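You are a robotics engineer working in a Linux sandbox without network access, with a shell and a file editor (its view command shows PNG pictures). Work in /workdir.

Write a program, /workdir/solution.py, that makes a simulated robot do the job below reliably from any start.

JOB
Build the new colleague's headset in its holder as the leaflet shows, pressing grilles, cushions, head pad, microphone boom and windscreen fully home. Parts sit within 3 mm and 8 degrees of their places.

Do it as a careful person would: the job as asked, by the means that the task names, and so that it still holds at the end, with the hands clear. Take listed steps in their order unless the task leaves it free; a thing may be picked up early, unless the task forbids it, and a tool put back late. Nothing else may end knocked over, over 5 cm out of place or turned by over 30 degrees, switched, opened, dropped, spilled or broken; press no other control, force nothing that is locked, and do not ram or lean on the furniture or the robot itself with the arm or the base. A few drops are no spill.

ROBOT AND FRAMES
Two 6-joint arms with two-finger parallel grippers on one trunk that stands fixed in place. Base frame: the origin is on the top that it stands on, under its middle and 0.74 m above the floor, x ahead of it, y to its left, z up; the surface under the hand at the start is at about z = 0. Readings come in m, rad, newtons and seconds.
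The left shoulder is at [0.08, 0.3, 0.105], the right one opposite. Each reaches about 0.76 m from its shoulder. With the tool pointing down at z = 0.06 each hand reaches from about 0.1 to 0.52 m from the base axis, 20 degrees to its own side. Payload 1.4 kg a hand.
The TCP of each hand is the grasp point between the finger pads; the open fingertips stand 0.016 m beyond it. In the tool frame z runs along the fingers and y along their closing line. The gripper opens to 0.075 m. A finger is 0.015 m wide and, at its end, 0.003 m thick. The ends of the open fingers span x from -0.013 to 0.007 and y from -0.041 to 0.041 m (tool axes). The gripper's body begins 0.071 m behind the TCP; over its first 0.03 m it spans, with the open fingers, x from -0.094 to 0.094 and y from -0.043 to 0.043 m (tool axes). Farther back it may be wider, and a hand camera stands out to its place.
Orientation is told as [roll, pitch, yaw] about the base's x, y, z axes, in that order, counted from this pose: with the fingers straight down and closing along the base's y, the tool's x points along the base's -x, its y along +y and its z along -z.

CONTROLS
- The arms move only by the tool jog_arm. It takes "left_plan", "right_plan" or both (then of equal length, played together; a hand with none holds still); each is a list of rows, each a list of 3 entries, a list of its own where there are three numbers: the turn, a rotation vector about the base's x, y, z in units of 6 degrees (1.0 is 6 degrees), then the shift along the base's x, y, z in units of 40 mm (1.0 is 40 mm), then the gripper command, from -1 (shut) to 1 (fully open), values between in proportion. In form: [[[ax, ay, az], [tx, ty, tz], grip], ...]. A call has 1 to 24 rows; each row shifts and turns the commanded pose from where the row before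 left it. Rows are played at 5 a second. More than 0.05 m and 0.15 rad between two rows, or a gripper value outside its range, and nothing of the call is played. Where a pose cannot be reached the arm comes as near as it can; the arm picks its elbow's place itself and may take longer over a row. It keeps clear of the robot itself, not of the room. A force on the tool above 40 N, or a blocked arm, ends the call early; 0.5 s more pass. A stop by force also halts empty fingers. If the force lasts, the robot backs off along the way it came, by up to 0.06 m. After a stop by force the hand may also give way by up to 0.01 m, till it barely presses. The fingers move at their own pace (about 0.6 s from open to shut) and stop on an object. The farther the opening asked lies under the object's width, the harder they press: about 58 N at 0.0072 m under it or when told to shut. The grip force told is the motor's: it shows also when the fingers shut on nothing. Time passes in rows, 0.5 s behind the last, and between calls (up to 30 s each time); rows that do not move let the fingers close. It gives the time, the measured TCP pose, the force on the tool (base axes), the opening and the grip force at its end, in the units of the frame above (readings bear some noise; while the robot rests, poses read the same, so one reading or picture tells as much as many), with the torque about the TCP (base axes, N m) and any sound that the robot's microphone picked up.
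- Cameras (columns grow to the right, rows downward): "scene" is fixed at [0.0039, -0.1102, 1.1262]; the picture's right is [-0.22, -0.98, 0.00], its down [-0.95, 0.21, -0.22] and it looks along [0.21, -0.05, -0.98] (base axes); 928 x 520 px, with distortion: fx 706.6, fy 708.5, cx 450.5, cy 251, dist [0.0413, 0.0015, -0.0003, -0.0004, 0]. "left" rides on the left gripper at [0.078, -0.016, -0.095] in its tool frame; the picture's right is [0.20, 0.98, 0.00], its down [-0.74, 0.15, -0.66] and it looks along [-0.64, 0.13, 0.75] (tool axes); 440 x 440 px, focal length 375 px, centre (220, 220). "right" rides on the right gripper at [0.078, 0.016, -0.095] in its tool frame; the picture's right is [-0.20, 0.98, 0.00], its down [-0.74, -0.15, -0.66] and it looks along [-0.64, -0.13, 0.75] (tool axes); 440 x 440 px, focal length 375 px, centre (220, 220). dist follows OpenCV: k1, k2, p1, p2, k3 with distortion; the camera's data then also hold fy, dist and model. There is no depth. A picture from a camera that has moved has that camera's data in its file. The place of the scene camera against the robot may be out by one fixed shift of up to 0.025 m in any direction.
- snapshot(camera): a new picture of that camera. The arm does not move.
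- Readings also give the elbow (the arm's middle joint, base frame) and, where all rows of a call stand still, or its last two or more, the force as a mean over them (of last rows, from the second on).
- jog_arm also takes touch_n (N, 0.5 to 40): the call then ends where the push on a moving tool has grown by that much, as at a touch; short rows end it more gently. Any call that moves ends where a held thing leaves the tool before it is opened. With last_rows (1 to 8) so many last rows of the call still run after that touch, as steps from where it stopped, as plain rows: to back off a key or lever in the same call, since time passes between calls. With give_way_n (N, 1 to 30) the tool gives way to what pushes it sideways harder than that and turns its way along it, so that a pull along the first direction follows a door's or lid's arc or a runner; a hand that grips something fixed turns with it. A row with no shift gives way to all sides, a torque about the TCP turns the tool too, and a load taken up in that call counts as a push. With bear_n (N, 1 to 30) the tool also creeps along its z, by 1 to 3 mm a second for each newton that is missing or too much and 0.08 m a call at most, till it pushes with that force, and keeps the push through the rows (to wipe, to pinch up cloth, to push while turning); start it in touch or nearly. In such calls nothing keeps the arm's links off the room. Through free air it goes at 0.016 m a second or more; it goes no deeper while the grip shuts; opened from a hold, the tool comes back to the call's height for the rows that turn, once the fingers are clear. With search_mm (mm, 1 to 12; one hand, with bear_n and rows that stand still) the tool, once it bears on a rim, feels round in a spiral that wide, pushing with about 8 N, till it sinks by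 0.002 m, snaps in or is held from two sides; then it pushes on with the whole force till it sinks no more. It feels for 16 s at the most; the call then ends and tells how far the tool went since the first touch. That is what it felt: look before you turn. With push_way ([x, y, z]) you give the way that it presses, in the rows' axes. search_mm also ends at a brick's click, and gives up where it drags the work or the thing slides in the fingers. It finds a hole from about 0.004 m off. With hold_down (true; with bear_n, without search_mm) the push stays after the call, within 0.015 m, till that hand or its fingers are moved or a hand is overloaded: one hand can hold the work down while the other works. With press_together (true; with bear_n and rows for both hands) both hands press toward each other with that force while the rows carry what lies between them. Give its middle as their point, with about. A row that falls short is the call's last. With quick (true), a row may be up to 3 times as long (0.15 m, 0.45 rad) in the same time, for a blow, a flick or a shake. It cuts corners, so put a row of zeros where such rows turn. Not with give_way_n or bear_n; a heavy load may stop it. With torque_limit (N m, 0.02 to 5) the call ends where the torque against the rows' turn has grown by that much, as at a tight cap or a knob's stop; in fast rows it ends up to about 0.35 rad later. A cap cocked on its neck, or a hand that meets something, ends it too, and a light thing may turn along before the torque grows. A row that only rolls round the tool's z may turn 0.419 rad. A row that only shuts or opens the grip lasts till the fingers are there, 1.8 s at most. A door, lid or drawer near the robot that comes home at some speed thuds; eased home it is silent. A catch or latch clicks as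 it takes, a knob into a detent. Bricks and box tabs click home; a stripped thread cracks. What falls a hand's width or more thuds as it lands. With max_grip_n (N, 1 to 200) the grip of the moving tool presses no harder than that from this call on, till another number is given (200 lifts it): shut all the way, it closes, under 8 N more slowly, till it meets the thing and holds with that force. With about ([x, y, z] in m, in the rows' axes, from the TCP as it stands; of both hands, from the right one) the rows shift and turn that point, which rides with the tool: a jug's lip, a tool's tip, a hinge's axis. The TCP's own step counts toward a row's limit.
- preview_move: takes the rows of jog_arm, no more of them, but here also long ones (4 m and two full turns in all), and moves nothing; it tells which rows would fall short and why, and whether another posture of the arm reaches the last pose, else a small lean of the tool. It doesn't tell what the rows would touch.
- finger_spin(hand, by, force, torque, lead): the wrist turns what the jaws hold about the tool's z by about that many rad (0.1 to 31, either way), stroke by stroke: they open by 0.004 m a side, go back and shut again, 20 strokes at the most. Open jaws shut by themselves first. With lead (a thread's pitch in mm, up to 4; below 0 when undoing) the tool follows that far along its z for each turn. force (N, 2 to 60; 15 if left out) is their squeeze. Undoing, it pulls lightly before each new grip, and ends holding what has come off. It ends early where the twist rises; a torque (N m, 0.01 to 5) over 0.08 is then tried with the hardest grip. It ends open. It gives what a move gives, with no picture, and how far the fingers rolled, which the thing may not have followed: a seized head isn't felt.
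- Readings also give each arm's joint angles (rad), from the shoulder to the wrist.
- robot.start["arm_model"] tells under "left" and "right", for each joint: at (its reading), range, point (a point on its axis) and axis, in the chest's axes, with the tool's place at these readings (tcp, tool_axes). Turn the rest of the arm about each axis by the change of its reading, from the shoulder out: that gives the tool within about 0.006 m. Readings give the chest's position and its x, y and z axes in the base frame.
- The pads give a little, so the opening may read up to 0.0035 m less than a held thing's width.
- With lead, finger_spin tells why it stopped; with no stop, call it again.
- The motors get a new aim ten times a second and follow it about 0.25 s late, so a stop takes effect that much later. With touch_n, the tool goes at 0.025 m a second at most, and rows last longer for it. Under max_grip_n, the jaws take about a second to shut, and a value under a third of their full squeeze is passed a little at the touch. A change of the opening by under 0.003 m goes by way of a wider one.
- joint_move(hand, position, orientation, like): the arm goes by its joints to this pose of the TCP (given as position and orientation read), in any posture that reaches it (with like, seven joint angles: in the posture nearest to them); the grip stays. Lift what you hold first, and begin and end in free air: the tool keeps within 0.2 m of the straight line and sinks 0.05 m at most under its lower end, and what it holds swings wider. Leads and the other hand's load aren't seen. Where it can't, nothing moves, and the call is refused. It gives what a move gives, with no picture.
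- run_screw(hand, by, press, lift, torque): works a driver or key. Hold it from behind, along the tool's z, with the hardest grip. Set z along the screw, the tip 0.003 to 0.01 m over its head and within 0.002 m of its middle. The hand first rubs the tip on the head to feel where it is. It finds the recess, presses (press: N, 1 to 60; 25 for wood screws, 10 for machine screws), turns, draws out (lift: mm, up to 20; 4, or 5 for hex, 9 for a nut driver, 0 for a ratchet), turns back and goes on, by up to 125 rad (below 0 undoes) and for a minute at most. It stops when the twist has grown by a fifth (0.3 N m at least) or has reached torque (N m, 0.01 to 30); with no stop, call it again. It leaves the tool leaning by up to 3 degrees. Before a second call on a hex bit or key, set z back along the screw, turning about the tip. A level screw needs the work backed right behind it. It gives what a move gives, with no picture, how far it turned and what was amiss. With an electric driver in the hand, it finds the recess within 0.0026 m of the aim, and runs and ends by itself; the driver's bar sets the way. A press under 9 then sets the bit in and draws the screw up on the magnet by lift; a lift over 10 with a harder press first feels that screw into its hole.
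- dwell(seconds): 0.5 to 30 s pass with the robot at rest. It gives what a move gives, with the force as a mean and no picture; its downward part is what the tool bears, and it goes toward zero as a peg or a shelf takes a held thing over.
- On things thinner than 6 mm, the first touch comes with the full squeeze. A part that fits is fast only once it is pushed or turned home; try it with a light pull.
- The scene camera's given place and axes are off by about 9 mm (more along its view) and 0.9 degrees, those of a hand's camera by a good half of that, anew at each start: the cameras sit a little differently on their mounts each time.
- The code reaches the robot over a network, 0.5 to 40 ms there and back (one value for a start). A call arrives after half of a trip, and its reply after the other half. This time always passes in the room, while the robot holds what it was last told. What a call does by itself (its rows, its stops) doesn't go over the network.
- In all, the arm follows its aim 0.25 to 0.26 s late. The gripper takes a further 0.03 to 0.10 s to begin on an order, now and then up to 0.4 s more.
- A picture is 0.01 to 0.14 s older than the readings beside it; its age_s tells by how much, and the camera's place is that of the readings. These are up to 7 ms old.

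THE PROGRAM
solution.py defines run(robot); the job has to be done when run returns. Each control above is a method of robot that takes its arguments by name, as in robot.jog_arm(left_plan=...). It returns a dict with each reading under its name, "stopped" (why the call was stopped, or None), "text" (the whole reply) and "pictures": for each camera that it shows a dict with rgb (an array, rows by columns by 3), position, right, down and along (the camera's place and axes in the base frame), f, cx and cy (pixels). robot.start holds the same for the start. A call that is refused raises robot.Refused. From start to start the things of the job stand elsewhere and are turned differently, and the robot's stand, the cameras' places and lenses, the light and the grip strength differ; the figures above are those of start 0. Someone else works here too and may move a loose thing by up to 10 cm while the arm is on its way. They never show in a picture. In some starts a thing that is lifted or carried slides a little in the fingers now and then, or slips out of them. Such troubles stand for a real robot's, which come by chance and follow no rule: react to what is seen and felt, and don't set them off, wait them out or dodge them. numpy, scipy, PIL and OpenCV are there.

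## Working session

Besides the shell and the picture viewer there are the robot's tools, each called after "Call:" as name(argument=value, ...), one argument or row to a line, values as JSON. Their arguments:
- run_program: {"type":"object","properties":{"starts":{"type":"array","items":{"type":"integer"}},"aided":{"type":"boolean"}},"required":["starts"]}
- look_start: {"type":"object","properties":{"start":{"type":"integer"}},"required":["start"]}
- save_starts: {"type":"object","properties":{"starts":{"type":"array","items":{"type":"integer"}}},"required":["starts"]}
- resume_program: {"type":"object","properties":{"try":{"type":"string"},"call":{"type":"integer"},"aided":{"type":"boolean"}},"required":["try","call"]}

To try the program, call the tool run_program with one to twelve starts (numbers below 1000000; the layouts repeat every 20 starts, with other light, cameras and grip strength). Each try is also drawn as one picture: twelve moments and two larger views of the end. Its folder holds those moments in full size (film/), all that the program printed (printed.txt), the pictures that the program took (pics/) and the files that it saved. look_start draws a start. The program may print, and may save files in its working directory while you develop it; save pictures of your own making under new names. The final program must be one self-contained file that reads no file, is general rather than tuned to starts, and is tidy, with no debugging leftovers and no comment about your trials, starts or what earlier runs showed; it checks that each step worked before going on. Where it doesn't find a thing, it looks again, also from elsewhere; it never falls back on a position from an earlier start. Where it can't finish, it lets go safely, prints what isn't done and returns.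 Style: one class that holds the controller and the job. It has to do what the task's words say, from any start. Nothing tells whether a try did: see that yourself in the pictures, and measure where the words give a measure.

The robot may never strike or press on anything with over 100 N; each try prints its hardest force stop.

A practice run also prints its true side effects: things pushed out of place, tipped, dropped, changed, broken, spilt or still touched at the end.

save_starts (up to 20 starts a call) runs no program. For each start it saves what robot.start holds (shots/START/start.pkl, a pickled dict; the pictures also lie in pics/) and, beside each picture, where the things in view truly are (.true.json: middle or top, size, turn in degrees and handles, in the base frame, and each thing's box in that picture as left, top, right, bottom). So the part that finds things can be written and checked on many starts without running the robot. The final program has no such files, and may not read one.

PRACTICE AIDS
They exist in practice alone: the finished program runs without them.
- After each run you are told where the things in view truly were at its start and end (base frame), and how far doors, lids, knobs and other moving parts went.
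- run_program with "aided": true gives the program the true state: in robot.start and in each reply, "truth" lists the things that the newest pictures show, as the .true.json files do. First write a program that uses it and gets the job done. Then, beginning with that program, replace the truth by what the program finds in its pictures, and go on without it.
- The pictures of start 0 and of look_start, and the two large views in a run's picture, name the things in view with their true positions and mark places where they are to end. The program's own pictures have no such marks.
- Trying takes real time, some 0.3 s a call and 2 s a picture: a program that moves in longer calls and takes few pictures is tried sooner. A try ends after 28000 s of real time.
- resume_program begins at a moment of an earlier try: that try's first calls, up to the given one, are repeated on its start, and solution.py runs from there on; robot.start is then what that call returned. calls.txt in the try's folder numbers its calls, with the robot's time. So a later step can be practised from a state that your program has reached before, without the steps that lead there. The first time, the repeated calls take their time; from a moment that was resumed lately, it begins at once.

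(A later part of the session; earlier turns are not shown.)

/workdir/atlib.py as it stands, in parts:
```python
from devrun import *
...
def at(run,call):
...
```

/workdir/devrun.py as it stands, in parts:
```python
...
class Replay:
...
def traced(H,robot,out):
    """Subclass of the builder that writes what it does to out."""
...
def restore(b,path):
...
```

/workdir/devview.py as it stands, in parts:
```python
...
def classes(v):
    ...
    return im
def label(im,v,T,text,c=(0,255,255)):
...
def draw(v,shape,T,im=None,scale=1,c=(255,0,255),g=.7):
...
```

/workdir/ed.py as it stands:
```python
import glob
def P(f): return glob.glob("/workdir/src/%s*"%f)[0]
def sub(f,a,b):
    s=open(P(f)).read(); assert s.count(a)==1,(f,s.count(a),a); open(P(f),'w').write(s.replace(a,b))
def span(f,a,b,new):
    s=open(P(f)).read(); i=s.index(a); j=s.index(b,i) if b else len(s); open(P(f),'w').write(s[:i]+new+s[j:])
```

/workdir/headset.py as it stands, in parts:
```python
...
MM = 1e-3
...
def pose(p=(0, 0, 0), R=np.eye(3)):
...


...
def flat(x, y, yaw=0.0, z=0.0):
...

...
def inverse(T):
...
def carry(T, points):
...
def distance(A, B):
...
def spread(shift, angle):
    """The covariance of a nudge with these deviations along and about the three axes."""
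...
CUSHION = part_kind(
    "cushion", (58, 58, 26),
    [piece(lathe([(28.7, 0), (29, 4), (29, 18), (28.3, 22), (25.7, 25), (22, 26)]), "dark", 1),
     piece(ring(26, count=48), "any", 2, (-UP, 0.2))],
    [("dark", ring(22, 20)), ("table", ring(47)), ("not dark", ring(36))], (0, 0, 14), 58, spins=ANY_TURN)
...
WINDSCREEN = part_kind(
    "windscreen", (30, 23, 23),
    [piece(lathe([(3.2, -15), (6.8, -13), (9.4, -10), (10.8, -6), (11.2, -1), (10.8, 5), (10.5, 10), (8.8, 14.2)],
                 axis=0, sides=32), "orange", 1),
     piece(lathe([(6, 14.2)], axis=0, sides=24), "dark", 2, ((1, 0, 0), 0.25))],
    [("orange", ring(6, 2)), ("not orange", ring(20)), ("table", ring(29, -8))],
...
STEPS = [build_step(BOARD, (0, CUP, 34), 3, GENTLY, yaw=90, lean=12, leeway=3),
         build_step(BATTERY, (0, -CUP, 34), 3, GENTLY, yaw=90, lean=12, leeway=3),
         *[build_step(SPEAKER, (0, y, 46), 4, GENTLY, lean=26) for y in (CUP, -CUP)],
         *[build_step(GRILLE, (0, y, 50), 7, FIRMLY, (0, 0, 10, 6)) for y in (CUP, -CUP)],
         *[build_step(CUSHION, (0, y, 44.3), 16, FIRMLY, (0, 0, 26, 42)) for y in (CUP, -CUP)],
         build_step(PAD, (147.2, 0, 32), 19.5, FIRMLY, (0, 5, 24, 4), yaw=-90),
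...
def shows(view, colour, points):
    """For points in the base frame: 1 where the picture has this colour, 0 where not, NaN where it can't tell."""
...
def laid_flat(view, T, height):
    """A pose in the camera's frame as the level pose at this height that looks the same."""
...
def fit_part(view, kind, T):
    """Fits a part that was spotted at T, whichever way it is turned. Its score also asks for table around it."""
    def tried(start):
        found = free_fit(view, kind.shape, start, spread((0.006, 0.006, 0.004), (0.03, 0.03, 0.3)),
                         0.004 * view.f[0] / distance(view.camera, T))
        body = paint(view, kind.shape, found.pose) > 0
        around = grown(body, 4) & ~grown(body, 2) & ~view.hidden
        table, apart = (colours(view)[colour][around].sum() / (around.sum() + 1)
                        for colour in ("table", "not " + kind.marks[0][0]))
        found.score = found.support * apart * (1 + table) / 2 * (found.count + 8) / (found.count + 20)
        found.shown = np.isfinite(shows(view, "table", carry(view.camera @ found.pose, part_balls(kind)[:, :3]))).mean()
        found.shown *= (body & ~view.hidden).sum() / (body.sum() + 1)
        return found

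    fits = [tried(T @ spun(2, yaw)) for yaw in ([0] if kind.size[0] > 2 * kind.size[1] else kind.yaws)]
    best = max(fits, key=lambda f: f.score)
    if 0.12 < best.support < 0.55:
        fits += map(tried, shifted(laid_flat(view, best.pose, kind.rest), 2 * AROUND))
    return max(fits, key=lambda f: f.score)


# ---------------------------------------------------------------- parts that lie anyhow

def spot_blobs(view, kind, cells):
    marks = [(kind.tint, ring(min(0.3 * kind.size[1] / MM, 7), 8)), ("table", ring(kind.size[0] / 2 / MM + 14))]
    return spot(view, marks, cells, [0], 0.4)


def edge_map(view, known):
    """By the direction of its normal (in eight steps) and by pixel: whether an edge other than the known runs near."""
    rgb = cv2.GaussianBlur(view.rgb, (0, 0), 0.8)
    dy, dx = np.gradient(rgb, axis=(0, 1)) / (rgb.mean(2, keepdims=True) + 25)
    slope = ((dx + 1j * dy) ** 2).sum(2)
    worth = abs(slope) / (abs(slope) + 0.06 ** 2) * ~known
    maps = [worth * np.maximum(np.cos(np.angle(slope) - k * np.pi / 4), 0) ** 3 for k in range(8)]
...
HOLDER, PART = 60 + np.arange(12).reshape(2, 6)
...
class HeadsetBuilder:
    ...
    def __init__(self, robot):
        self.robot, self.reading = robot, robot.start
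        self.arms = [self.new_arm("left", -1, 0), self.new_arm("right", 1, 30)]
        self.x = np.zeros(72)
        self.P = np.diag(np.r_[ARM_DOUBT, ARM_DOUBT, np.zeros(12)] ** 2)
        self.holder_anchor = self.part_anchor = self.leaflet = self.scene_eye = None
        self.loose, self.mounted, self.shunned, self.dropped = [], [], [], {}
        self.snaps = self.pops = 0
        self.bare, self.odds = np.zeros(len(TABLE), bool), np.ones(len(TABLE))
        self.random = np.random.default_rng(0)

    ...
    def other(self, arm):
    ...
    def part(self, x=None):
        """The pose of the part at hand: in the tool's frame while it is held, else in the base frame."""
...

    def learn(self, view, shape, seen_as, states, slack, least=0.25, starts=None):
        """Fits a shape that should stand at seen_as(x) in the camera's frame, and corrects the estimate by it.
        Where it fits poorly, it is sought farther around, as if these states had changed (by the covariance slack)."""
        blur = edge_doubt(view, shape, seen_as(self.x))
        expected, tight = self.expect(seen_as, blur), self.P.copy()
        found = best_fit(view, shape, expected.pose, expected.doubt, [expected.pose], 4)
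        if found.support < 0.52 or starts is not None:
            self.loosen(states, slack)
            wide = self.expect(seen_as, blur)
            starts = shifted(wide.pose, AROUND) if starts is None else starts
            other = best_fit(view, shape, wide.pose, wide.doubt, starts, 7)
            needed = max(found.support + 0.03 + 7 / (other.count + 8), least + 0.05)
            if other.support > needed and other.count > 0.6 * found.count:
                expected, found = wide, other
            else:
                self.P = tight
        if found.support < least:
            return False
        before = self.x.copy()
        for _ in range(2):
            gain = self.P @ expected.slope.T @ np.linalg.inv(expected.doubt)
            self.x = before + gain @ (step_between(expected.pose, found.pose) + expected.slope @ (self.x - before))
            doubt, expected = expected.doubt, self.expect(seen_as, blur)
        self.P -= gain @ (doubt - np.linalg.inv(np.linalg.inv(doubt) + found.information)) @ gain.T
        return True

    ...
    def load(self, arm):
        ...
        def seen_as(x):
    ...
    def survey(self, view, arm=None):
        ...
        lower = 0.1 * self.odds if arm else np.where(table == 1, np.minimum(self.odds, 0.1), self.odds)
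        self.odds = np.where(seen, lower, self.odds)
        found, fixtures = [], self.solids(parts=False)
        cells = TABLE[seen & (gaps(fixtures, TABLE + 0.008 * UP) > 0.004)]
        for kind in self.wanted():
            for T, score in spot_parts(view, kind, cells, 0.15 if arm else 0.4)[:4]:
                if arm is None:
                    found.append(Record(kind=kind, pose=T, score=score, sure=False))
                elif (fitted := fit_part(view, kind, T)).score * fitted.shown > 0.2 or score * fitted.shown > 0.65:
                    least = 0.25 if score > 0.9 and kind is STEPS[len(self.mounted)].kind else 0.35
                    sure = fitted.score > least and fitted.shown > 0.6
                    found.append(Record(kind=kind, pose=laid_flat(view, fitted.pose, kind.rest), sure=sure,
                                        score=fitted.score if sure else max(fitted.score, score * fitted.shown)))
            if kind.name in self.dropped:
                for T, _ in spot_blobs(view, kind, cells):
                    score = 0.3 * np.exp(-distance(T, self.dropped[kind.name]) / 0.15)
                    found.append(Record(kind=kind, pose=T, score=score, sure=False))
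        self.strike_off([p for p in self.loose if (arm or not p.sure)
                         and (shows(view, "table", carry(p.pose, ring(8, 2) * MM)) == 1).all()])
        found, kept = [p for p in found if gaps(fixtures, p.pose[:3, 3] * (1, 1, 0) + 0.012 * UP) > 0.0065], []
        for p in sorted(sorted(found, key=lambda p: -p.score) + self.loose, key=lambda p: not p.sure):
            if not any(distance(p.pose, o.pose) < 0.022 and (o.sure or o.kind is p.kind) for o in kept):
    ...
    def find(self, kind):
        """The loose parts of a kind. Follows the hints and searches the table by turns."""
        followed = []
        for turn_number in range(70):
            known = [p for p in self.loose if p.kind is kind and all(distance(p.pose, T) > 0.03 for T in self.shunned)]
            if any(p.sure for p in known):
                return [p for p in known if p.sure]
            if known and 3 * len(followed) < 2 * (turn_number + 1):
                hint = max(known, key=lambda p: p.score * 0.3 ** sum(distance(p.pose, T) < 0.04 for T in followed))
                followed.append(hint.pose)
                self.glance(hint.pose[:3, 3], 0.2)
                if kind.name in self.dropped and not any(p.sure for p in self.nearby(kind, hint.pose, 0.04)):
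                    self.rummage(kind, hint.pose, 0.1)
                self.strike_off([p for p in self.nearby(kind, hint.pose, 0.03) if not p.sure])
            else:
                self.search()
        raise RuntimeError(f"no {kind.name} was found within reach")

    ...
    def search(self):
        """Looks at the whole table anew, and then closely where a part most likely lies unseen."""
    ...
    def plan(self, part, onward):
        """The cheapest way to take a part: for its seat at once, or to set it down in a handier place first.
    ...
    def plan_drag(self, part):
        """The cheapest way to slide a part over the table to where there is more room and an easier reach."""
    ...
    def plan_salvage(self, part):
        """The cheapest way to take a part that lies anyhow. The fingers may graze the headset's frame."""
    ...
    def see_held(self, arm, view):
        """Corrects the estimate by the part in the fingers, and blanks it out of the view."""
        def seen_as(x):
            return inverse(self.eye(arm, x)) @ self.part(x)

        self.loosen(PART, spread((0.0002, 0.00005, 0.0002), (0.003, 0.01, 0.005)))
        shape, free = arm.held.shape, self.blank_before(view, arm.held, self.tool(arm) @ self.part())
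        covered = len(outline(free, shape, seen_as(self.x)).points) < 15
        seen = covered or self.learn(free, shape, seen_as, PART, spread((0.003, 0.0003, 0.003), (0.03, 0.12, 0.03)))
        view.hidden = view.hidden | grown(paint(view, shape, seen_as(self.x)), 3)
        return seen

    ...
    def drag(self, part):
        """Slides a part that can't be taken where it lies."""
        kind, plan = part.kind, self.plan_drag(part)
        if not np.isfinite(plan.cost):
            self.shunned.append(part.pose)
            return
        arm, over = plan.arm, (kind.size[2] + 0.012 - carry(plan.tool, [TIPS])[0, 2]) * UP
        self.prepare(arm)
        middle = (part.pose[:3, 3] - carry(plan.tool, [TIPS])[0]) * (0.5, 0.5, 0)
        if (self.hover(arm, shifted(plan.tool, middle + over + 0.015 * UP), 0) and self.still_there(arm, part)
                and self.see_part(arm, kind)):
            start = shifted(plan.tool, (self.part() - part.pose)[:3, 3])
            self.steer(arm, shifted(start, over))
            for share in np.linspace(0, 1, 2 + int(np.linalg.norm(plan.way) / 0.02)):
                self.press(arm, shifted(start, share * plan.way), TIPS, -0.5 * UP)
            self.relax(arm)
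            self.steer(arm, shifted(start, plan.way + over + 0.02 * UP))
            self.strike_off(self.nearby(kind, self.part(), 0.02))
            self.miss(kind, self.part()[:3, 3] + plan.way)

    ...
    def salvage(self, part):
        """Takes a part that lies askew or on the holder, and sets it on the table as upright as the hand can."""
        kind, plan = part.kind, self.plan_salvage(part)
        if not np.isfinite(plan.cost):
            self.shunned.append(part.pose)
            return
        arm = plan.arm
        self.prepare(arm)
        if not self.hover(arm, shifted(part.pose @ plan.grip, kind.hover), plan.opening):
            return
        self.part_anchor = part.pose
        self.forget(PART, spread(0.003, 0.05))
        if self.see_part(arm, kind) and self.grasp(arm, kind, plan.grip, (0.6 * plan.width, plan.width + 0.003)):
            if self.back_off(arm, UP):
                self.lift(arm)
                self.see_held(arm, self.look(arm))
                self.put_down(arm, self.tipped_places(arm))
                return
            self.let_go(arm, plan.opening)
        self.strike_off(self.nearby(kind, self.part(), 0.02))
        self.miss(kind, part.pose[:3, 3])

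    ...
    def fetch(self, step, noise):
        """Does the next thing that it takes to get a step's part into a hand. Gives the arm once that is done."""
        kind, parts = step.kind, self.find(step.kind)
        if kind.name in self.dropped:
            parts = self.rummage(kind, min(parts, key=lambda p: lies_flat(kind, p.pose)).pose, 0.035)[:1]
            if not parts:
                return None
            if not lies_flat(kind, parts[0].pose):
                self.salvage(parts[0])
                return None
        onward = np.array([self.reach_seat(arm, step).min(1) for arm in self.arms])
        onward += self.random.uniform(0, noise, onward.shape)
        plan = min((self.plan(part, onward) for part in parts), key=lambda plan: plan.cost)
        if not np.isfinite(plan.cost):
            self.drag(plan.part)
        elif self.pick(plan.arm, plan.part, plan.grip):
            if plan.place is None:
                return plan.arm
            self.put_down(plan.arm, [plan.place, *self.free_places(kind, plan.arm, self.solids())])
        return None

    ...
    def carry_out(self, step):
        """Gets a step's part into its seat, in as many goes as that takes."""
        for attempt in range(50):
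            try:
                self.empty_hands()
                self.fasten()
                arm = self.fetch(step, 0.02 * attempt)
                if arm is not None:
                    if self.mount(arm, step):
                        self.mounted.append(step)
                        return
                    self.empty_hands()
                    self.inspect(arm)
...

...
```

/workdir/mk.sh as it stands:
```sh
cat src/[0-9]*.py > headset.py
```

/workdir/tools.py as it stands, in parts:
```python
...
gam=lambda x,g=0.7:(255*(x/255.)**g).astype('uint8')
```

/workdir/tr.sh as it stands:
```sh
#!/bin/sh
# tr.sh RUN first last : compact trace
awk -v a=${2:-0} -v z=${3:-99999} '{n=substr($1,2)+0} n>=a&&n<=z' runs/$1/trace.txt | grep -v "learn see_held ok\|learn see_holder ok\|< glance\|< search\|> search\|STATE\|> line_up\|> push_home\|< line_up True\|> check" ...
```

```bash
cd /workdir && timeout 280 python3 mkstate.py 047_start73 37 38 45 58 >/dev/null; cat > t.py <<'E'
from atlib import *
for c in (37,38,45,58):
    b=at('047_start73',c); print(c,[(p.pose[:2,3].round(3),round(float(p.score),2),bool(p.sure)) for p in b.loose if p.kind is WINDSCREEN])
K=pickle.load(open('/tmp/why.pkl','rb')); ims=[]
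for n,v,a in K:
    if n in (38,58):
        im=v.rgb.astype(np.uint8)[...,::-1].copy(); T=flat(0.083,0.215,0,WINDSCREEN.rest); draw(v,WINDSCREEN.shape,inverse(v.camera)@T,im); label(im,v,T,'   x')
        c=classes(v); c[v.hidden]//=2; ims+=[im,c]
if os.path.exists('v/a.png'): os.remove('v/a.png')
cv2.imwrite('v/a.png',cv2.resize(np.hstack(ims),None,fx=.75,fy=.75))
E
python3 t.py
```

```text
37 [(array([ 0.265, -0.199]), 1.0, False), (array([ 0.775, -0.319]), 0.83, False), (array([ 0.804, -0.328]), 0.53, False), (array([ 0.18 , -0.436]), 0.52, False), (array([0.112, 0.18 ]), 0.42, False)]
38 [(array([0.083, 0.215]), 0.37, True), (array([ 0.265, -0.199]), 1.0, False), (array([ 0.775, -0.319]), 0.83, False), (array([ 0.804, -0.328]), 0.53, False), (array([ 0.18 , -0.436]), 0.52, False)]
45 [(array([0.083, 0.215]), 0.37, True), (array([ 0.775, -0.319]), 0.83, False), (array([ 0.804, -0.328]), 0.53, False), (array([ 0.18 , -0.436]), 0.52, False)]
58 [(array([0.083, 0.215]), 0.37, True), (array([ 0.678, -0.273]), 1.0, False), (array([ 0.18 , -0.436]), 0.52, False)]
```

View /workdir/v/a.png

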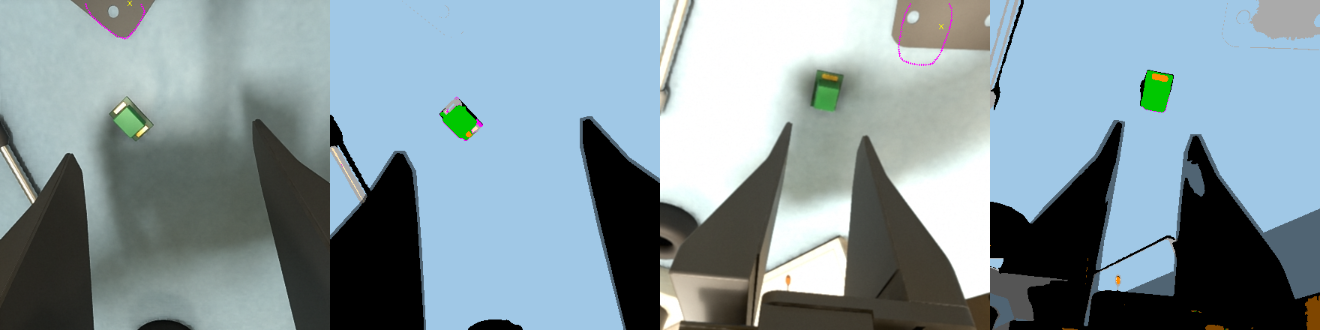

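```bash
cd /workdir && cat > e.py <<'E'
from ed import *
span('5','''                elif (fitted := fit_part''','''            if kind.name in self.dropped:''','''                else:
                    due = score > 0.9 and kind is STEPS[len(self.mounted)].kind
                    found += sightings(view, kind, T, score, 0.25 if due else 0.35)
''')
sub('3','''    return max(fits, key=lambda f: f.score)


# ---''','''    return max(fits, key=lambda f: f.score)


def sightings(view, kind, T, score, least):
    """Lists a part that was spotted at T with this score, if its outline or its colours bear that out. It is sure
    if most of it is in view, it shows its main colour and its outline scores over least; else it is a hint."""
    found, (colour, points) = fit_part(view, kind, T), kind.marks[0]
    if found.score * found.shown < 0.2 and score * found.shown < 0.65:
        return []
    T = laid_flat(view, found.pose, kind.rest)
    coloured = np.nansum(shows(view, colour, carry(T, points * MM))) > len(points) / 4
    sure = found.score > least and found.shown > 0.6 and coloured
    return [Record(kind=kind, pose=T, sure=sure, score=found.score if sure else max(found.score, score * found.shown))]


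# ---''')
sub('6','''        """The loose parts of a kind. Follows the hints and searches the table by turns."""''','''        """The loose parts of a kind. Follows the hints and searches the table by turns.
        The more often a part was tried in vain, the longer it looks for another one first."""''')
sub('6','''            known = [p for p in self.loose if p.kind is kind and all(distance(p.pose, T) > 0.03 for T in self.shunned)]
''','''            known = [p for p in self.loose if p.kind is kind
                     and min(sum(distance(p.pose, T) < 0.02 for T in self.tried), 12) <= turn_number + 2]
''')
sub('6','''        kind, plan = part.kind, self.plan_drag(part)
        if not np.isfinite(plan.cost):
            self.shunned.append(part.pose)
''','''        kind, plan = part.kind, self.plan_drag(part)
        if not np.isfinite(plan.cost):
''')
sub('6','''        kind, plan = part.kind, self.plan_salvage(part)
        if not np.isfinite(plan.cost):
            self.shunned.append(part.pose)
''','''        kind, plan = part.kind, self.plan_salvage(part)
        self.tried.append(part.pose)
        if not np.isfinite(plan.cost):
''')
sub('6','''        plan = min((self.plan(part, onward) for part in parts), key=lambda plan: plan.cost)
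''','''        plan = min((self.plan(part, onward) for part in parts), key=lambda plan: plan.cost)
        self.tried.append(plan.part.pose)
''')
sub('4','self.loose, self.mounted, self.shunned, self.dropped','self.loose, self.mounted, self.tried, self.dropped')
sub('7','''        for attempt in range(50):
''','''        self.tried = []
        for attempt in range(50):
''')
E
python3 e.py && sh mk.sh && grep -n shunned headset.py *.py | grep -v "^headset0" | head; awk 'length>120' headset.py; echo ---61; ./tr.sh 047_start61 | awk '/> mount/{buf=""} {buf=buf"\n"$0} /< mount False/{print buf}' | cut -c1-100 | tail -22;  echo ---64; ./tr.sh 047_start64 | awk '/> mount/{buf=""} {buf=buf"\n"$0} /< mount False/{print buf}' | cut -c1-100 | tail -12; echo ---70; ./tr.sh 047_start70 | awk '/> mount/{buf=""} {buf=buf"\n"$0} /< mount False/{print buf}' | cut -c1-100 | tail -30
```

```text
e.py:27:sub('6','''            known = [p for p in self.loose if p.kind is kind and all(distance(p.pose, T) > 0.03 for T in self.shunned)]
e.py:33:            self.shunned.append(part.pose)
e.py:39:            self.shunned.append(part.pose)
e.py:48:sub('4','self.loose, self.mounted, self.shunned, self.dropped','self.loose, self.mounted, self.tried, self.dropped')
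toss.py:35:            b.loose.append(Record(kind=CUSHION,pose=flat(*P[:2],0,-0.005),score=1,sure=True)); b.shunned.append(b.loose[-1].pose)
---61

[49] > mount left radio board
[53] work True [ 1.3 0.7 21.4 37.7 -1.8 6.4] w 11.0
[53] < mount False
---64

[109] > mount right radio board
[110] < mount False
---70
[595] work True [-17. 5.1 -0.1 12. 17. -74.4] w 20.7
[596] press 10 F [-14.1 0.7 0.2]
[597] learn see_holder WIDE 0.34 sup 0.46 n 101 surp 2 [ 0.2 -0.4 -0.5 2.6 -11.2 9.3]
[597] work True [-16.3 3.9 3.7 28.1 89.2 65.2] w 20.7
[598] press 10 F [-10.9 -1.8 -0.1]
[599] work True [-17.6 7. -2.9 33.7 -32.5 25.3] w 20.7
[600] press 10 F [-11.4 0.6 -0.6]
[601] work True [-16.4 8.4 2.9 35.4 74.8 -63.2] w 20.7
[602] press 10 F [-12.9 1.3 0.2]
[603] learn see_holder WIDE 0.16 sup 0.42 n 103 surp 1 [-0.5 0.2 0.3 2.2 -9.3 7.5]
[603] work True [-17. 7.7 4.6 54.8 50.9 100.4] w 20.7
[604] press 10 F [-12.5 0.3 0. ]
[605] learn see_holder WIDE 0.10 sup 0.51 n 109 surp 2 [ 1.1 0.3 0.1 -2.2 8.3 -7.6]
[605] work True [-16.3 11.2 1.8 38.2 -9.3 -66.1] w 20.7
[606] press 10 F [-12.3 1.9 -0.1]
[607] work True [-15.3 10.7 5.1 42.6 102.3 5.1] w 20.7
[607] < push_home False
[610] learn see_holder NO sup 0.09 n 108 surp 3 [ 2. -0.4 -0.4 -1.4 8.8 -7. ]
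[610] work False [-30.8 -3.7 -3.9 -12.8 -3.9 0.5] w 20.7
[613] learn see_holder NO sup 0.09 n 97 surp 1 [ 1.6 0.1 -0.1 -3.1 14.1 -13.7]
[613] work False [-33.4 -0.4 0. -0.3 -0.8 1.8] w 20.7
[616] learn see_holder NO sup 0.09 n 102 surp 1 [ 1.4 0.1 -0.1 -3.5 15.8 -15.7]
[616] work False [-31.2 -0.2 0.1 -4.3 -3.9 -1.7] w 20.7
[618] < mount False

[653] > mount right windscreen
[654] PLAY CUT None [('right ', 'row 4 (row 4: joint 4 at its end (1 is at the shoulder); short by 0
[655] PLAY CUT None [('right ', 'row 1 (row 1: joint 4 at its end (1 is at the shoulder); short by 0
[656] PLAY CUT None [('right ', 'row 1 (row 1: joint 4 at its end (1 is at the shoulder); short by 0
[656] < mount False
```

```bash
cd /workdir && echo ---73; ./tr.sh 047_start73 390 455 | cut -c1-100 | head -70;  ./tr.sh 047_start73 598 603
```

```text
---73
[391] learn see_part ok sup 0.83 n 196 surp 0 [ 0.6 -0.4 -0.2 1.2 1.4 -2.1]
[394] < pick True
[394] > mount right cushion
[398] work True [-1. -1.9 33.8 12.9 12.6 -8.5] w 56.6
[400] work True [ 1. -0.5 19.8 6.3 1.2 4.2] w 56.6
[402] work True [ 0.7 0.2 14.6 9.6 10.7 2.7] w 56.6
[404] work True [ 1. 0.3 16.8 8. 1.8 -1.5] w 56.6
[406] work True [ 0.4 1.5 18.2 11. -0.9 -3.1] w 56.6
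[408] work True [-0.1 0.4 15.7 8.8 5. 3. ] w 56.6
[410] work True [ 0.2 -0.4 17.7 1.8 1.6 3.5] w 56.6
[411] press 0 F [0.6 0.1 4.6]
[412] work True [ 0.5 -0.4 13. 2.2 -0.4 1.9] w 56.6
[413] press 0 F [0.4 0.2 0.7]
[414] learn see_held WIDE 0.42 sup 0.57 n 166 surp 4 [ -0.7 -1.8 -4.3 -108.7 7.9 1.3]
[414] work True [ -2.8 -3.4 7. 88.4 -68. -3.2] w 56.6
[414] < push_home False
[417] learn see_held WIDE 0.26 sup 0.76 n 152 surp 3 [ 0.8 1.8 4. 105.6 -14.8 2.5]
[417] BACK True stayed 0.69 came 0.10 moved 6.5 w 56.6
[419] work True [ 0.9 -0.4 27. 3.5 -5.8 -1.2] w 56.6
[421] work True [ 0.5 0.1 18.1 7.3 0. -1.6] w 56.6
[422] press 0 F [0.2 0.2 0.6]
[423] learn see_held WIDE 0.43 sup 0.55 n 167 surp 5 [ -0.6 -2. -4.4 -119.4 1. -9.5]
[423] work True [ -2.6 -3.9 7.7 91.5 -78.9 -9.1] w 56.6
[423] < push_home False
[426] learn see_held WIDE 0.25 sup 0.77 n 152 surp 4 [ 0.7 2. 4.2 119.3 -13.7 15.6]
[426] BACK True stayed 0.69 came 0.11 moved 6.2 w 56.6
[428] work True [ 0.1 -0.2 26.5 2.4 0.5 0.6] w 56.6
[430] work True [ 0.4 -0.7 18.2 -1.3 -2. 1.5] w 56.6
[432] work True [ 0.1 0.9 18.1 0.7 0.6 -3.9] w 56.6
[434] work True [ 0.1 0.2 18. -3.3 -0.4 4.9] w 56.6
[435] press 0 F [0.4 0.1 0.7]
[436] learn see_held WIDE 0.42 sup 0.56 n 168 surp 3 [ -0.8 -1.9 -4.3 -110.4 14.3 4.8]
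[436] work True [ -2.9 -3.6 7.2 88.5 -60.6 -3.1] w 56.6
[436] < push_home False
[439] learn see_held WIDE 0.25 sup 0.77 n 151 surp 3 [ 0.8 1.9 4.2 112.4 -17.3 -1.8]
[439] BACK True stayed 0.70 came 0.11 moved 6.3 w 56.6
[441] work True [ 0.5 0.5 26.6 -1. -3.2 7.6] w 56.6
[443] work True [-0.1 1.7 17. 5.4 -2.6 3.8] w 56.6
[445] work True [ -0.8 -0.4 19.3 -11.9 -7.8 10.6] w 56.6
[447] work True [ 0.5 0.2 18.6 -5.1 -9.3 2.3] w 56.6
[448] press 0 F [ 0.4 -0.1 0.9]
[449] learn see_held WIDE 0.41 sup 0.54 n 171 surp 5 [ -0.9 -2.2 -4.9 -129.4 7.3 -1.7]
[449] work True [ -3. -4.2 8.3 104.9 -74.1 -7.1] w 56.6
[449] < push_home False
[452] learn see_held WIDE 0.23 sup 0.75 n 151 surp 5 [ 0.9 2.2 4.8 130.6 -15.4 4.7]
[452] BACK True stayed 0.70 came 0.11 moved 5.3 w 56.6
[453] < mount False
[453] > put_down right
[598] learn see_part ok sup 0.50 n 176 surp 0 [-0.2 -0.3 -0.2 0.2 -1.1 1.4]
[601] < pick True
[601] > mount left microphone boom
[602] < mount False
[602] > put_down left
```

```bash
cd /workdir && cat > t.py <<'E'
import sys,importlib.util
spec=importlib.util.spec_from_file_location('headset','runs/047_start73/headset_used.py'); H=importlib.util.module_from_spec(spec); sys.modules['headset']=H; spec.loader.exec_module(H)
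from devrun import *
from devview import *
import io, os
R=Replay('runs/047_start73'); T=traced(H,R,io.StringIO()); b=T(R); restore(b,f'runs/047_start73/s7_394.state'); R.calls=R.all[:394]
got=[]
def hook(s,view,shape,f,ok,who):
    if who=='see_held' and len(R.calls) in (412,414):
        for ff,a in T.last['all']:
            im=gam(view.rgb[...,::-1],.5); im[view.hidden]=im[view.hidden]*(1,.6,.6)
            got.append(draw(view,shape,ff.pose,im.astype(np.uint8))[::-1,::-1]); print(len(R.calls),ff.support,ff.count)
    if len(R.calls)>414: raise SystemExit
T.hook=hook
try: T._mount(b,b.arms[1],STEPS[7])
except SystemExit: pass
if os.path.exists('v/a.png'): os.remove('v/a.png')
cv2.imwrite('v/a.png',np.hstack(got[-3:]))
E
python3 t.py
```

```text
412 0.7775034134816752 152
414 0.4204962580253184 152
414 0.5721601896104384 166
```

View /workdir/v/a.png

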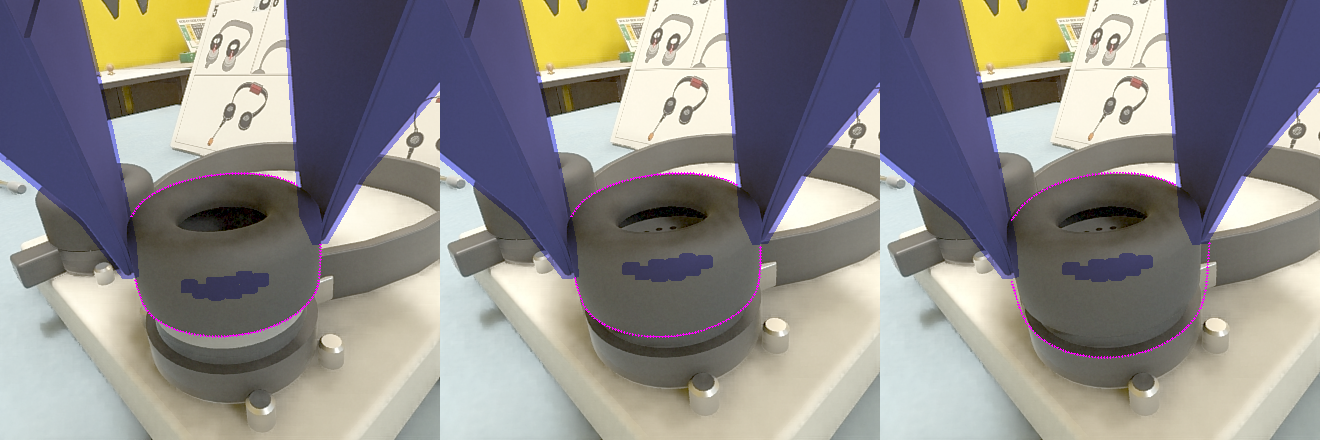

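```bash
cd /workdir && python3 - <<'E'
import glob,re
import numpy as np
rows=[]
for f in sorted(glob.glob('runs/04[467]_start*/trace.txt')):
    kind=None;ctx=None
    for l in open(f):
        m=re.search(r'> (pick|mount|push_home|line_up) \w+ (.*)',l)
        if m: ctx,kind=m.group(1),m.group(2).strip()
        if '< push_home' in l: ctx='after'
        m=re.search(r'\[(\d+)\].*see_held WIDE ([\d.]+) sup ([\d.]+) n (\d+) surp (\d+) \[(.*)\]',l)
        if m:
            d=np.array(m.group(6).split(),float)
            rows.append((kind,ctx,f.split('/')[1][-11:].replace('_start','/'),m.group(1),float(m.group(2)),float(m.group(3)),int(m.group(4)),round(np.linalg.norm(d[:3]),1),round(np.linalg.norm(d[3:]))))
import collections
print(collections.Counter((r[0],r[1]) for r in rows))
for r in sorted(rows):
    if r[1] in('push_home',) and r[0]!='windscreen': print(*r)
E
```

```text
Counter({('cushion', 'push_home'): 26, ('radio board', 'line_up'): 19, ('radio board', 'pick'): 11, ('windscreen', 'pick'): 11, ('speaker', 'pick'): 6, ('radio board', 'mount'): 6, ('head pad', 'pick'): 5, ('microphone boom', 'pick'): 4, ('cushion', 'after'): 4, ('head pad', 'mount'): 3, ('cushion', 'mount'): 2, ('radio board', 'after'): 2, ('windscreen', 'mount'): 1, ('grille', 'pick'): 1, ('windscreen', 'push_home'): 1, ('speaker', 'mount'): 1, ('microphone boom', 'mount'): 1, ('cushion', 'pick'): 1})
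cushion push_home 044/42 345 0.3 0.58 142 3.9 166
cushion push_home 044/45 427 0.45 0.59 142 5.0 138
cushion push_home 044/45 429 0.41 0.73 137 3.5 25
cushion push_home 044/47 389 0.37 0.77 124 1.8 129
cushion push_home 044/50 327 0.32 0.68 147 1.7 112
cushion push_home 044/51 344 0.29 0.68 137 1.9 146
cushion push_home 046/52 303 0.37 0.7 146 1.2 95
cushion push_home 046/52 397 0.52 0.65 152 1.0 62
cushion push_home 046/52 399 0.27 0.72 151 2.4 158
cushion push_home 046/52 401 0.42 0.78 101 1.6 42
cushion push_home 046/58 372 0.52 0.65 144 3.5 141
cushion push_home 046/63 434 0.33 0.63 148 1.2 89
cushion push_home 046/63 436 0.2 0.68 84 1.4 83
cushion push_home 046/69 406 0.5 0.85 90 1.1 73
cushion push_home 046/72 436 0.49 0.78 84 1.2 79
cushion push_home 047/54 399 0.28 0.61 135 1.4 109
cushion push_home 047/60 502 0.46 0.61 156 4.3 142
cushion push_home 047/60 504 0.41 0.71 151 3.3 14
cushion push_home 047/62 324 0.41 0.51 147 3.9 160
cushion push_home 047/62 326 0.46 0.64 145 1.9 4
cushion push_home 047/68 350 0.42 0.55 135 0.8 52
cushion push_home 047/71 323 0.28 0.48 143 1.6 28
cushion push_home 047/73 414 0.42 0.57 166 4.7 109
cushion push_home 047/73 423 0.43 0.55 167 4.9 120
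cushion push_home 047/73 436 0.42 0.56 168 4.8 111
cushion push_home 047/73 449 0.41 0.54 171 5.4 130
```

```bash
cd /workdir && python3 - <<'E'
import glob,re
import numpy as np
rows=[]
for f in sorted(glob.glob('runs/04[467]_start*/trace.txt')):
    kind=None;ctx=None
    for l in open(f):
        m=re.search(r'> (pick|mount|push_home|line_up) \w+ (.*)',l)
        if m: ctx,kind=m.group(1),m.group(2).strip()
        if '< push_home' in l: ctx='after'
        m=re.search(r'\[(\d+)\].*see_held WIDE ([\d.]+) sup ([\d.]+) n (\d+) surp (\d+) \[(.*)\]',l)
        if m:
            d=np.array(m.group(6).split(),float)
            rows.append((kind,f.split('/')[1][-11:].replace('_start','/'),int(m.group(1)),ctx,float(m.group(2)),float(m.group(3)),int(m.group(4)),'s'+m.group(5),round(np.linalg.norm(d[:3]),1),round(np.linalg.norm(d[3:]))))
for r in sorted(rows):
    if r[0]!='cushion' and (r[3]!='pick' or r[0]=='radio board'): print(r[0][:7],*r[1:])
E
./tr.sh 047_start61 30 56 | cut -c1-100; ./tr.sh 047_start64 105 112 | cut -c1-140
```

```text
head pa 044/46 593 mount 0.5 0.58 146 s0 1.3 21
head pa 047/64 496 mount 0.27 0.45 158 s0 1.3 35
head pa 047/71 410 mount 0.45 0.58 150 s0 0.8 24
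microph 046/53 526 mount 0.45 0.62 63 s1 2.6 13
radio b 044/40 58 line_up 0.38 0.63 32 s1 2.2 60
radio b 044/43 37 line_up 0.4 0.67 34 s1 1.7 72
radio b 044/44 52 pick 0.24 0.52 37 s0 1.1 48
radio b 044/44 194 line_up 0.29 0.69 29 s1 1.7 95
radio b 044/45 57 pick 0.12 0.45 38 s1 2.8 47
radio b 044/45 90 line_up 0.5 0.7 37 s1 1.5 71
radio b 044/46 86 mount 0.51 0.72 32 s0 1.5 45
radio b 044/46 118 after 0.28 0.61 34 s0 0.8 35
radio b 044/47 39 pick 0.47 0.47 32 s0 1.3 8
radio b 044/47 44 line_up 0.41 0.68 31 s0 1.4 58
radio b 044/49 34 pick 0.14 0.46 33 s1 2.2 18
radio b 044/51 40 line_up 0.52 0.74 39 s0 1.4 67
radio b 046/52 43 line_up 0.43 0.71 36 s1 1.6 67
radio b 046/53 85 mount 0.51 0.71 36 s0 1.5 31
radio b 046/54 90 mount 0.35 0.67 31 s0 1.0 55
radio b 046/56 77 line_up 0.48 0.75 35 s1 1.4 70
radio b 046/57 96 pick 0.47 0.47 31 s0 1.0 8
radio b 046/58 43 pick 0.11 0.46 31 s1 2.3 26
radio b 046/58 80 line_up 0.42 0.68 34 s1 1.8 83
radio b 046/63 39 pick 0.26 0.57 43 s1 2.2 30
radio b 046/63 46 line_up 0.45 0.69 36 s1 2.0 46
radio b 046/65 121 line_up 0.38 0.68 29 s1 1.9 66
radio b 046/69 33 pick 0.27 0.52 42 s1 2.9 38
radio b 046/69 42 line_up 0.47 0.74 43 s1 2.3 50
radio b 046/72 111 line_up 0.32 0.58 31 s0 1.4 28
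radio b 047/54 86 mount 0.32 0.67 31 s0 1.0 58
radio b 047/55 52 line_up 0.24 0.45 34 s0 0.8 23
radio b 047/60 62 line_up 0.49 0.71 39 s0 1.6 52
radio b 047/61 49 pick 0.28 0.53 44 s1 2.8 36
radio b 047/61 93 line_up 0.31 0.55 31 s0 0.6 35
radio b 047/66 92 mount 0.45 0.72 32 s0 1.0 58
radio b 047/67 38 mount 0.4 0.63 41 s0 1.1 56
radio b 047/68 34 pick 0.14 0.57 31 s1 3.1 10
radio b 047/68 39 line_up 0.48 0.71 31 s1 1.5 85
radio b 047/70 39 line_up 0.37 0.69 27 s0 0.4 35
radio b 047/71 59 after 0.52 0.71 40 s1 1.8 50
radio b 047/73 71 pick 0.4 0.41 31 s0 1.8 9
radio b 047/73 107 line_up 0.49 0.7 38 s0 1.6 27
speaker 044/48 242 mount 0.49 0.57 165 s1 2.3 36
windscr 044/43 671 mount 0.49 0.61 85 s1 2.0 22
windscr 044/44 734 push_home 0.25 0.4 60 s0 1.6 60
[31] learn see_fingers WIDE 0.72 sup 0.72 n 208 surp 0 [ 0. 0. -0. 0.4 -0.1 0.6]
[31] < calibrate True
[35] > pick left radio board
[40] learn see_part ok sup 0.51 n 85 surp 0 [-0.3 -0.6 1.1 0.7 1.3 0.3]
[42] learn see_part ok sup 0.46 n 84 surp 0 [-0. -0.2 0.6 0.5 -2. 2.6]
[43] press 2 F [ 0.6 -0.3 4.4]
[44] FEEL True shift -0.9 tip now 0.4 F [0.6, -0.3, 4.4] mount [ 0. -0. 0.]
[46] learn see_part ok sup 0.49 n 84 surp 0 [-0.1 0.2 0.4 -0.1 0.5 -0.3]
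[49] learn see_held WIDE 0.28 sup 0.53 n 44 surp 1 [ 0.3 -2.5 1.2 -35.8 -6.5 -1.4]
[49] < pick True
[49] > mount left radio board
[53] work True [ 1.3 0.7 21.4 37.7 -1.8 6.4] w 11.0
[53] < mount False
[53] > put_down left
[106] learn see_part ok sup 0.36 n 93 surp 1 [-0.8 -0.9 -0.4 -0.6 0.5 -2.4]
[109] < pick True
[109] > mount right radio board
[110] < mount False
[110] > put_down right
```

```bash
cd /workdir && cat > e.py <<'E'
from ed import *
sub('4','''    def learn(self, view, shape, seen_as, states, slack, least=0.25, starts=None):
        """Fits a shape that should stand at seen_as(x) in the camera's frame, and corrects the estimate by it.
        Where it fits poorly, it is sought farther around, as if these states had changed (by the covariance slack)."""''',
'''    def learn(self, view, shape, seen_as, states, slack, least=0.25, starts=None, lead=0.0):
        """Fits a shape that should stand at seen_as(x) in the camera's frame, and corrects the estimate by it.
        Where it fits poorly, it is sought farther around, as if these states had changed (by the covariance slack).
        least: the support that a fit needs; lead: by how much more support than usual a farther fit must win."""''')
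sub('4','needed = max(found.support + 0.03 + 7 / (other.count + 8), least + 0.05)','needed = max(found.support + 0.03 + lead + 7 / (other.count + 8), least + 0.05)')
sub('6','''        seen = covered or self.learn(free, shape, seen_as, PART, spread((0.003, 0.0003, 0.003), (0.03, 0.12, 0.03)))
''','''        lead = 0.11 * (arm.held is CUSHION)  # its edge is easily taken for the cup's
        seen = covered or self.learn(free, shape, seen_as, PART, spread((0.003, 0.0003, 0.003), (0.03, 0.12, 0.03)),
                                     lead=lead)
''')
E
python3 e.py && sh mk.sh; awk '{n=substr($1,2)+0} n>=562&&n<=595' runs/047_start70/trace.txt | grep -v "see_held ok" | tr -s ' ' | cut -c1-100; python3 pics.py runs/047_start70 130 574 580 582 586 595 607 610 616
```

```text
[562] < pick True
[562] STATE s10_562
[562] > mount right windscreen
[569] learn see_holder WIDE 0.01 sup 0.56 n 91 surp 5 [ -3.8 0.4 -0.1 0.8 -12.3 4.7]
[569] work True [-38.1 -7.2 -2.5 -11.1 1.8 3.9] w 20.7
[569] > line_up right windscreen
[571] learn see_holder ok sup 0.52 n 102 surp 0 [ 0.4 -0.1 -0.2 0.4 -0.1 0.9]
[571] work True [-23.2 -1. -2.8 -12.7 -8.3 2.4] w 20.7
[573] learn see_holder ok sup 0.53 n 100 surp 0 [ 0.5 -0.3 -0.4 0.8 0.2 1.1]
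[573] work True [-21.8 1.8 0.8 8.9 0.2 4.7] w 20.7
[575] learn see_holder ok sup 0.52 n 98 surp 1 [-0.3 -0.1 -0.3 0.2 -1.3 -0.3]
[575] work True [-22.4 1.1 -0.7 0. 5.5 0.9] w 20.7
[577] learn see_holder ok sup 0.52 n 100 surp 0 [-0.1 0.2 0.3 -0.5 1.3 -0.9]
[577] work True [-21.1 0.3 0.7 3.9 0.2 -1.3] w 20.7
[577] < line_up True
[577] > push_home right windscreen
[578] press 0 F [-2.7 1.2 1. ]
[579] learn see_holder ok sup 0.42 n 100 surp 1 [ 0.8 -0.3 -0.2 0.4 2.5 -0.1]
[579] work True [-16. 0.2 -2.2 -10.4 17.3 5.3] w 20.7
[580] press 0 F [-3.6 0.9 0.1]
[581] learn see_holder ok sup 0.51 n 100 surp 2 [-1.1 0.2 0.1 -0.4 -2.4 -0.9]
[581] work True [-15.5 0.4 -0.9 8.8 33.5 19.6] w 20.7
[582] press 3 F [-6.2 -0.3 0.1]
[583] learn see_holder WIDE 0.21 sup 0.53 n 101 surp 3 [-1.4 -0.9 -0.8 2.2 -9.2 7.8]
[583] work True [-16.7 0.1 -0.1 9.5 37.5 24.6] w 20.7
[584] press 5 F [-9.3 -0.7 0. ]
[585] learn see_holder WIDE 0.23 sup 0.53 n 102 surp 1 [-1.1 -0.1 0. 1.2 -6.2 4.9]
[585] work True [-16.9 0.4 -0. 7.1 40.9 17.1] w 20.7
[586] press 7 F [-10.7 0.8 1.4]
[587] learn see_holder WIDE 0.21 sup 0.51 n 98 surp 2 [ -1. 0.1 0.2 2.1 -10.8 8.5]
[587] work True [-16.4 -0.6 2.1 17. 62.2 95.1] w 20.7
[588] press 7 F [-8.6 -0.2 -0.2]
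[589] learn see_holder WIDE 0.13 sup 0.37 n 99 surp 6 [ -2.2 0.9 1.1 3.2 -14.6 12.9]
[589] work True [-17.5 2.5 -0.2 28.6 -28.2 -2.7] w 20.7
[590] press 7 F [-9.8 0.6 0.1]
[591] learn see_holder ok sup 0.35 n 102 surp 0 [ 0.6 -0.1 -0.2 0.8 -3.5 3.2]
[591] work True [-17. 3.4 2.7 9.4 107. -18.9] w 20.7
[592] press 7 F [-8.6 0.2 0.5]
[593] learn see_holder ok sup 0.52 n 99 surp 0 [ 0.9 0. -0.1 0.5 -1.2 2.2]
[593] work True [-16.9 1.7 2.1 13.7 -0.8 92.9] w 20.7
[594] press 7 F [-7.8 -0.4 -0.9]
[595] learn see_holder ok sup 0.50 n 103 surp 0 [ 0.9 -0.1 -0.1 0.5 -0.9 2.2]
[595] work True [-17. 5.1 -0.1 12. 17. -74.4] w 20.7
```

View /workdir/v/a.png

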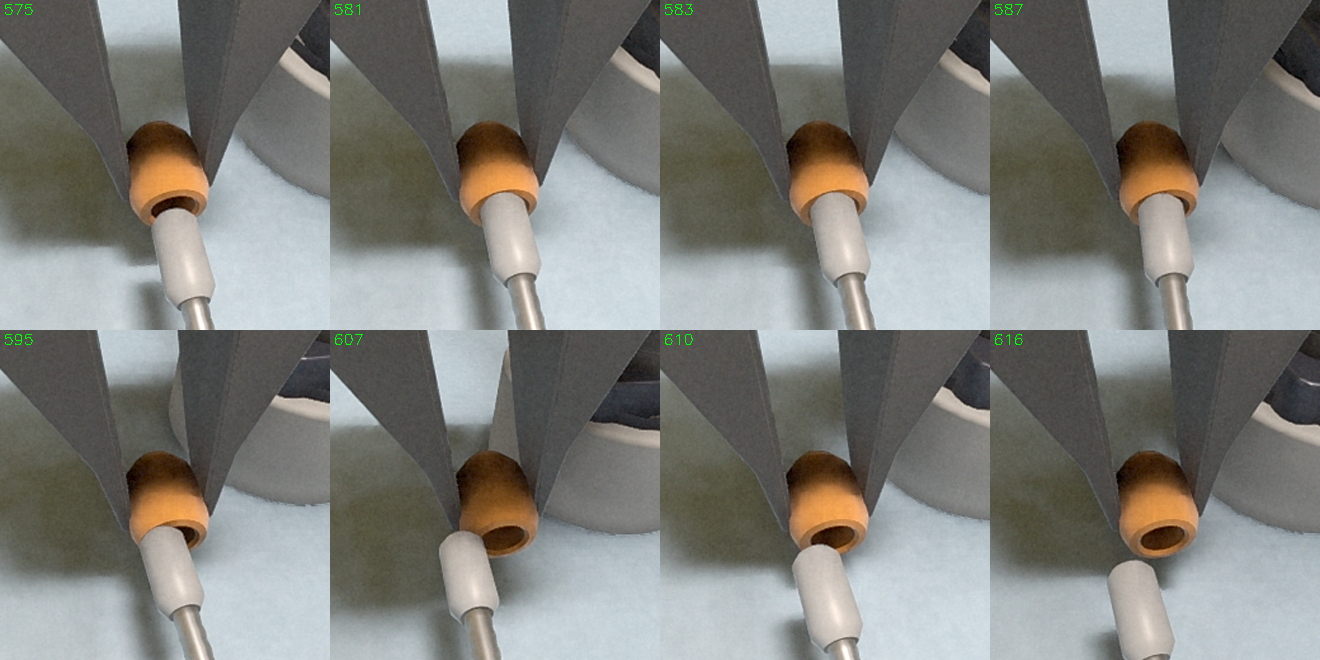

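```bash
cd /workdir && python3 - <<'E'
import glob,re,collections
C=collections.Counter()
for f in sorted(glob.glob('runs/04[467]_start*/trace.txt')):
    seq=None
    for l in open(f):
        m=re.search(r'> push_home \w+ (.*)',l)
        if m: kind=m.group(1).strip(); seq=[]
        m=re.search(r'work \w+ \[(.*)\]',l)
        if m and seq is not None: seq.append([float(v) for v in m.group(1).split()[:3]])
        m=re.search(r'< push_home (\w+)',l)
        if m:
            C[kind,m.group(1)]+=1
            if kind=='windscreen' and (m.group(1)=='False' or len(seq)>6): print(f.split('/')[1],m.group(1),' '.join('%.0f'%-s[0] for s in seq),'| aside',' '.join('%.0f'%(s[1]**2+s[2]**2)**.5 for s in seq))
            seq=None
print(sorted(C.items()))
E
```

```text
044_start40 True 17 17 17 16 17 17 -2 -2 -2 | aside 2 3 2 2 3 2 0 4 1
044_start45 False 14 9 9 7 1 0 -1 -0 -0 -1 0 -2 -2 -1 -3 -2 -2 | aside 2 4 5 3 1 3 0 5 3 2 6 1 7 7 5 9 2
044_start50 True 17 17 16 15 3 0 1 | aside 2 2 2 3 2 2 1
046_start58 True 17 16 14 14 12 13 13 -2 -6 -6 | aside 1 1 2 2 2 2 8 1 3 2
046_start72 True 17 16 16 16 15 16 15 | aside 2 2 2 2 1 4 2
047_start55 True 17 16 16 16 15 16 17 17 16 15 17 18 17 | aside 2 2 2 2 7 3 10 4 3 10 5 9 5
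047_start70 False 16 16 17 17 16 18 17 17 17 16 18 16 17 16 15 | aside 2 1 0 0 2 3 4 3 5 5 8 9 9 11 12
[(('battery', 'False'), 2), (('battery', 'True'), 36), (('cushion', 'False'), 4), (('cushion', 'True'), 70), (('grille', 'True'), 71), (('head pad', 'True'), 35), (('microphone boom', 'False'), 11), (('microphone boom', 'True'), 35), (('radio board', 'False'), 15), (('radio board', 'True'), 36), (('speaker', 'False'), 3), (('speaker', 'True'), 72), (('windscreen', 'False'), 2), (('windscreen', 'True'), 34)]
```

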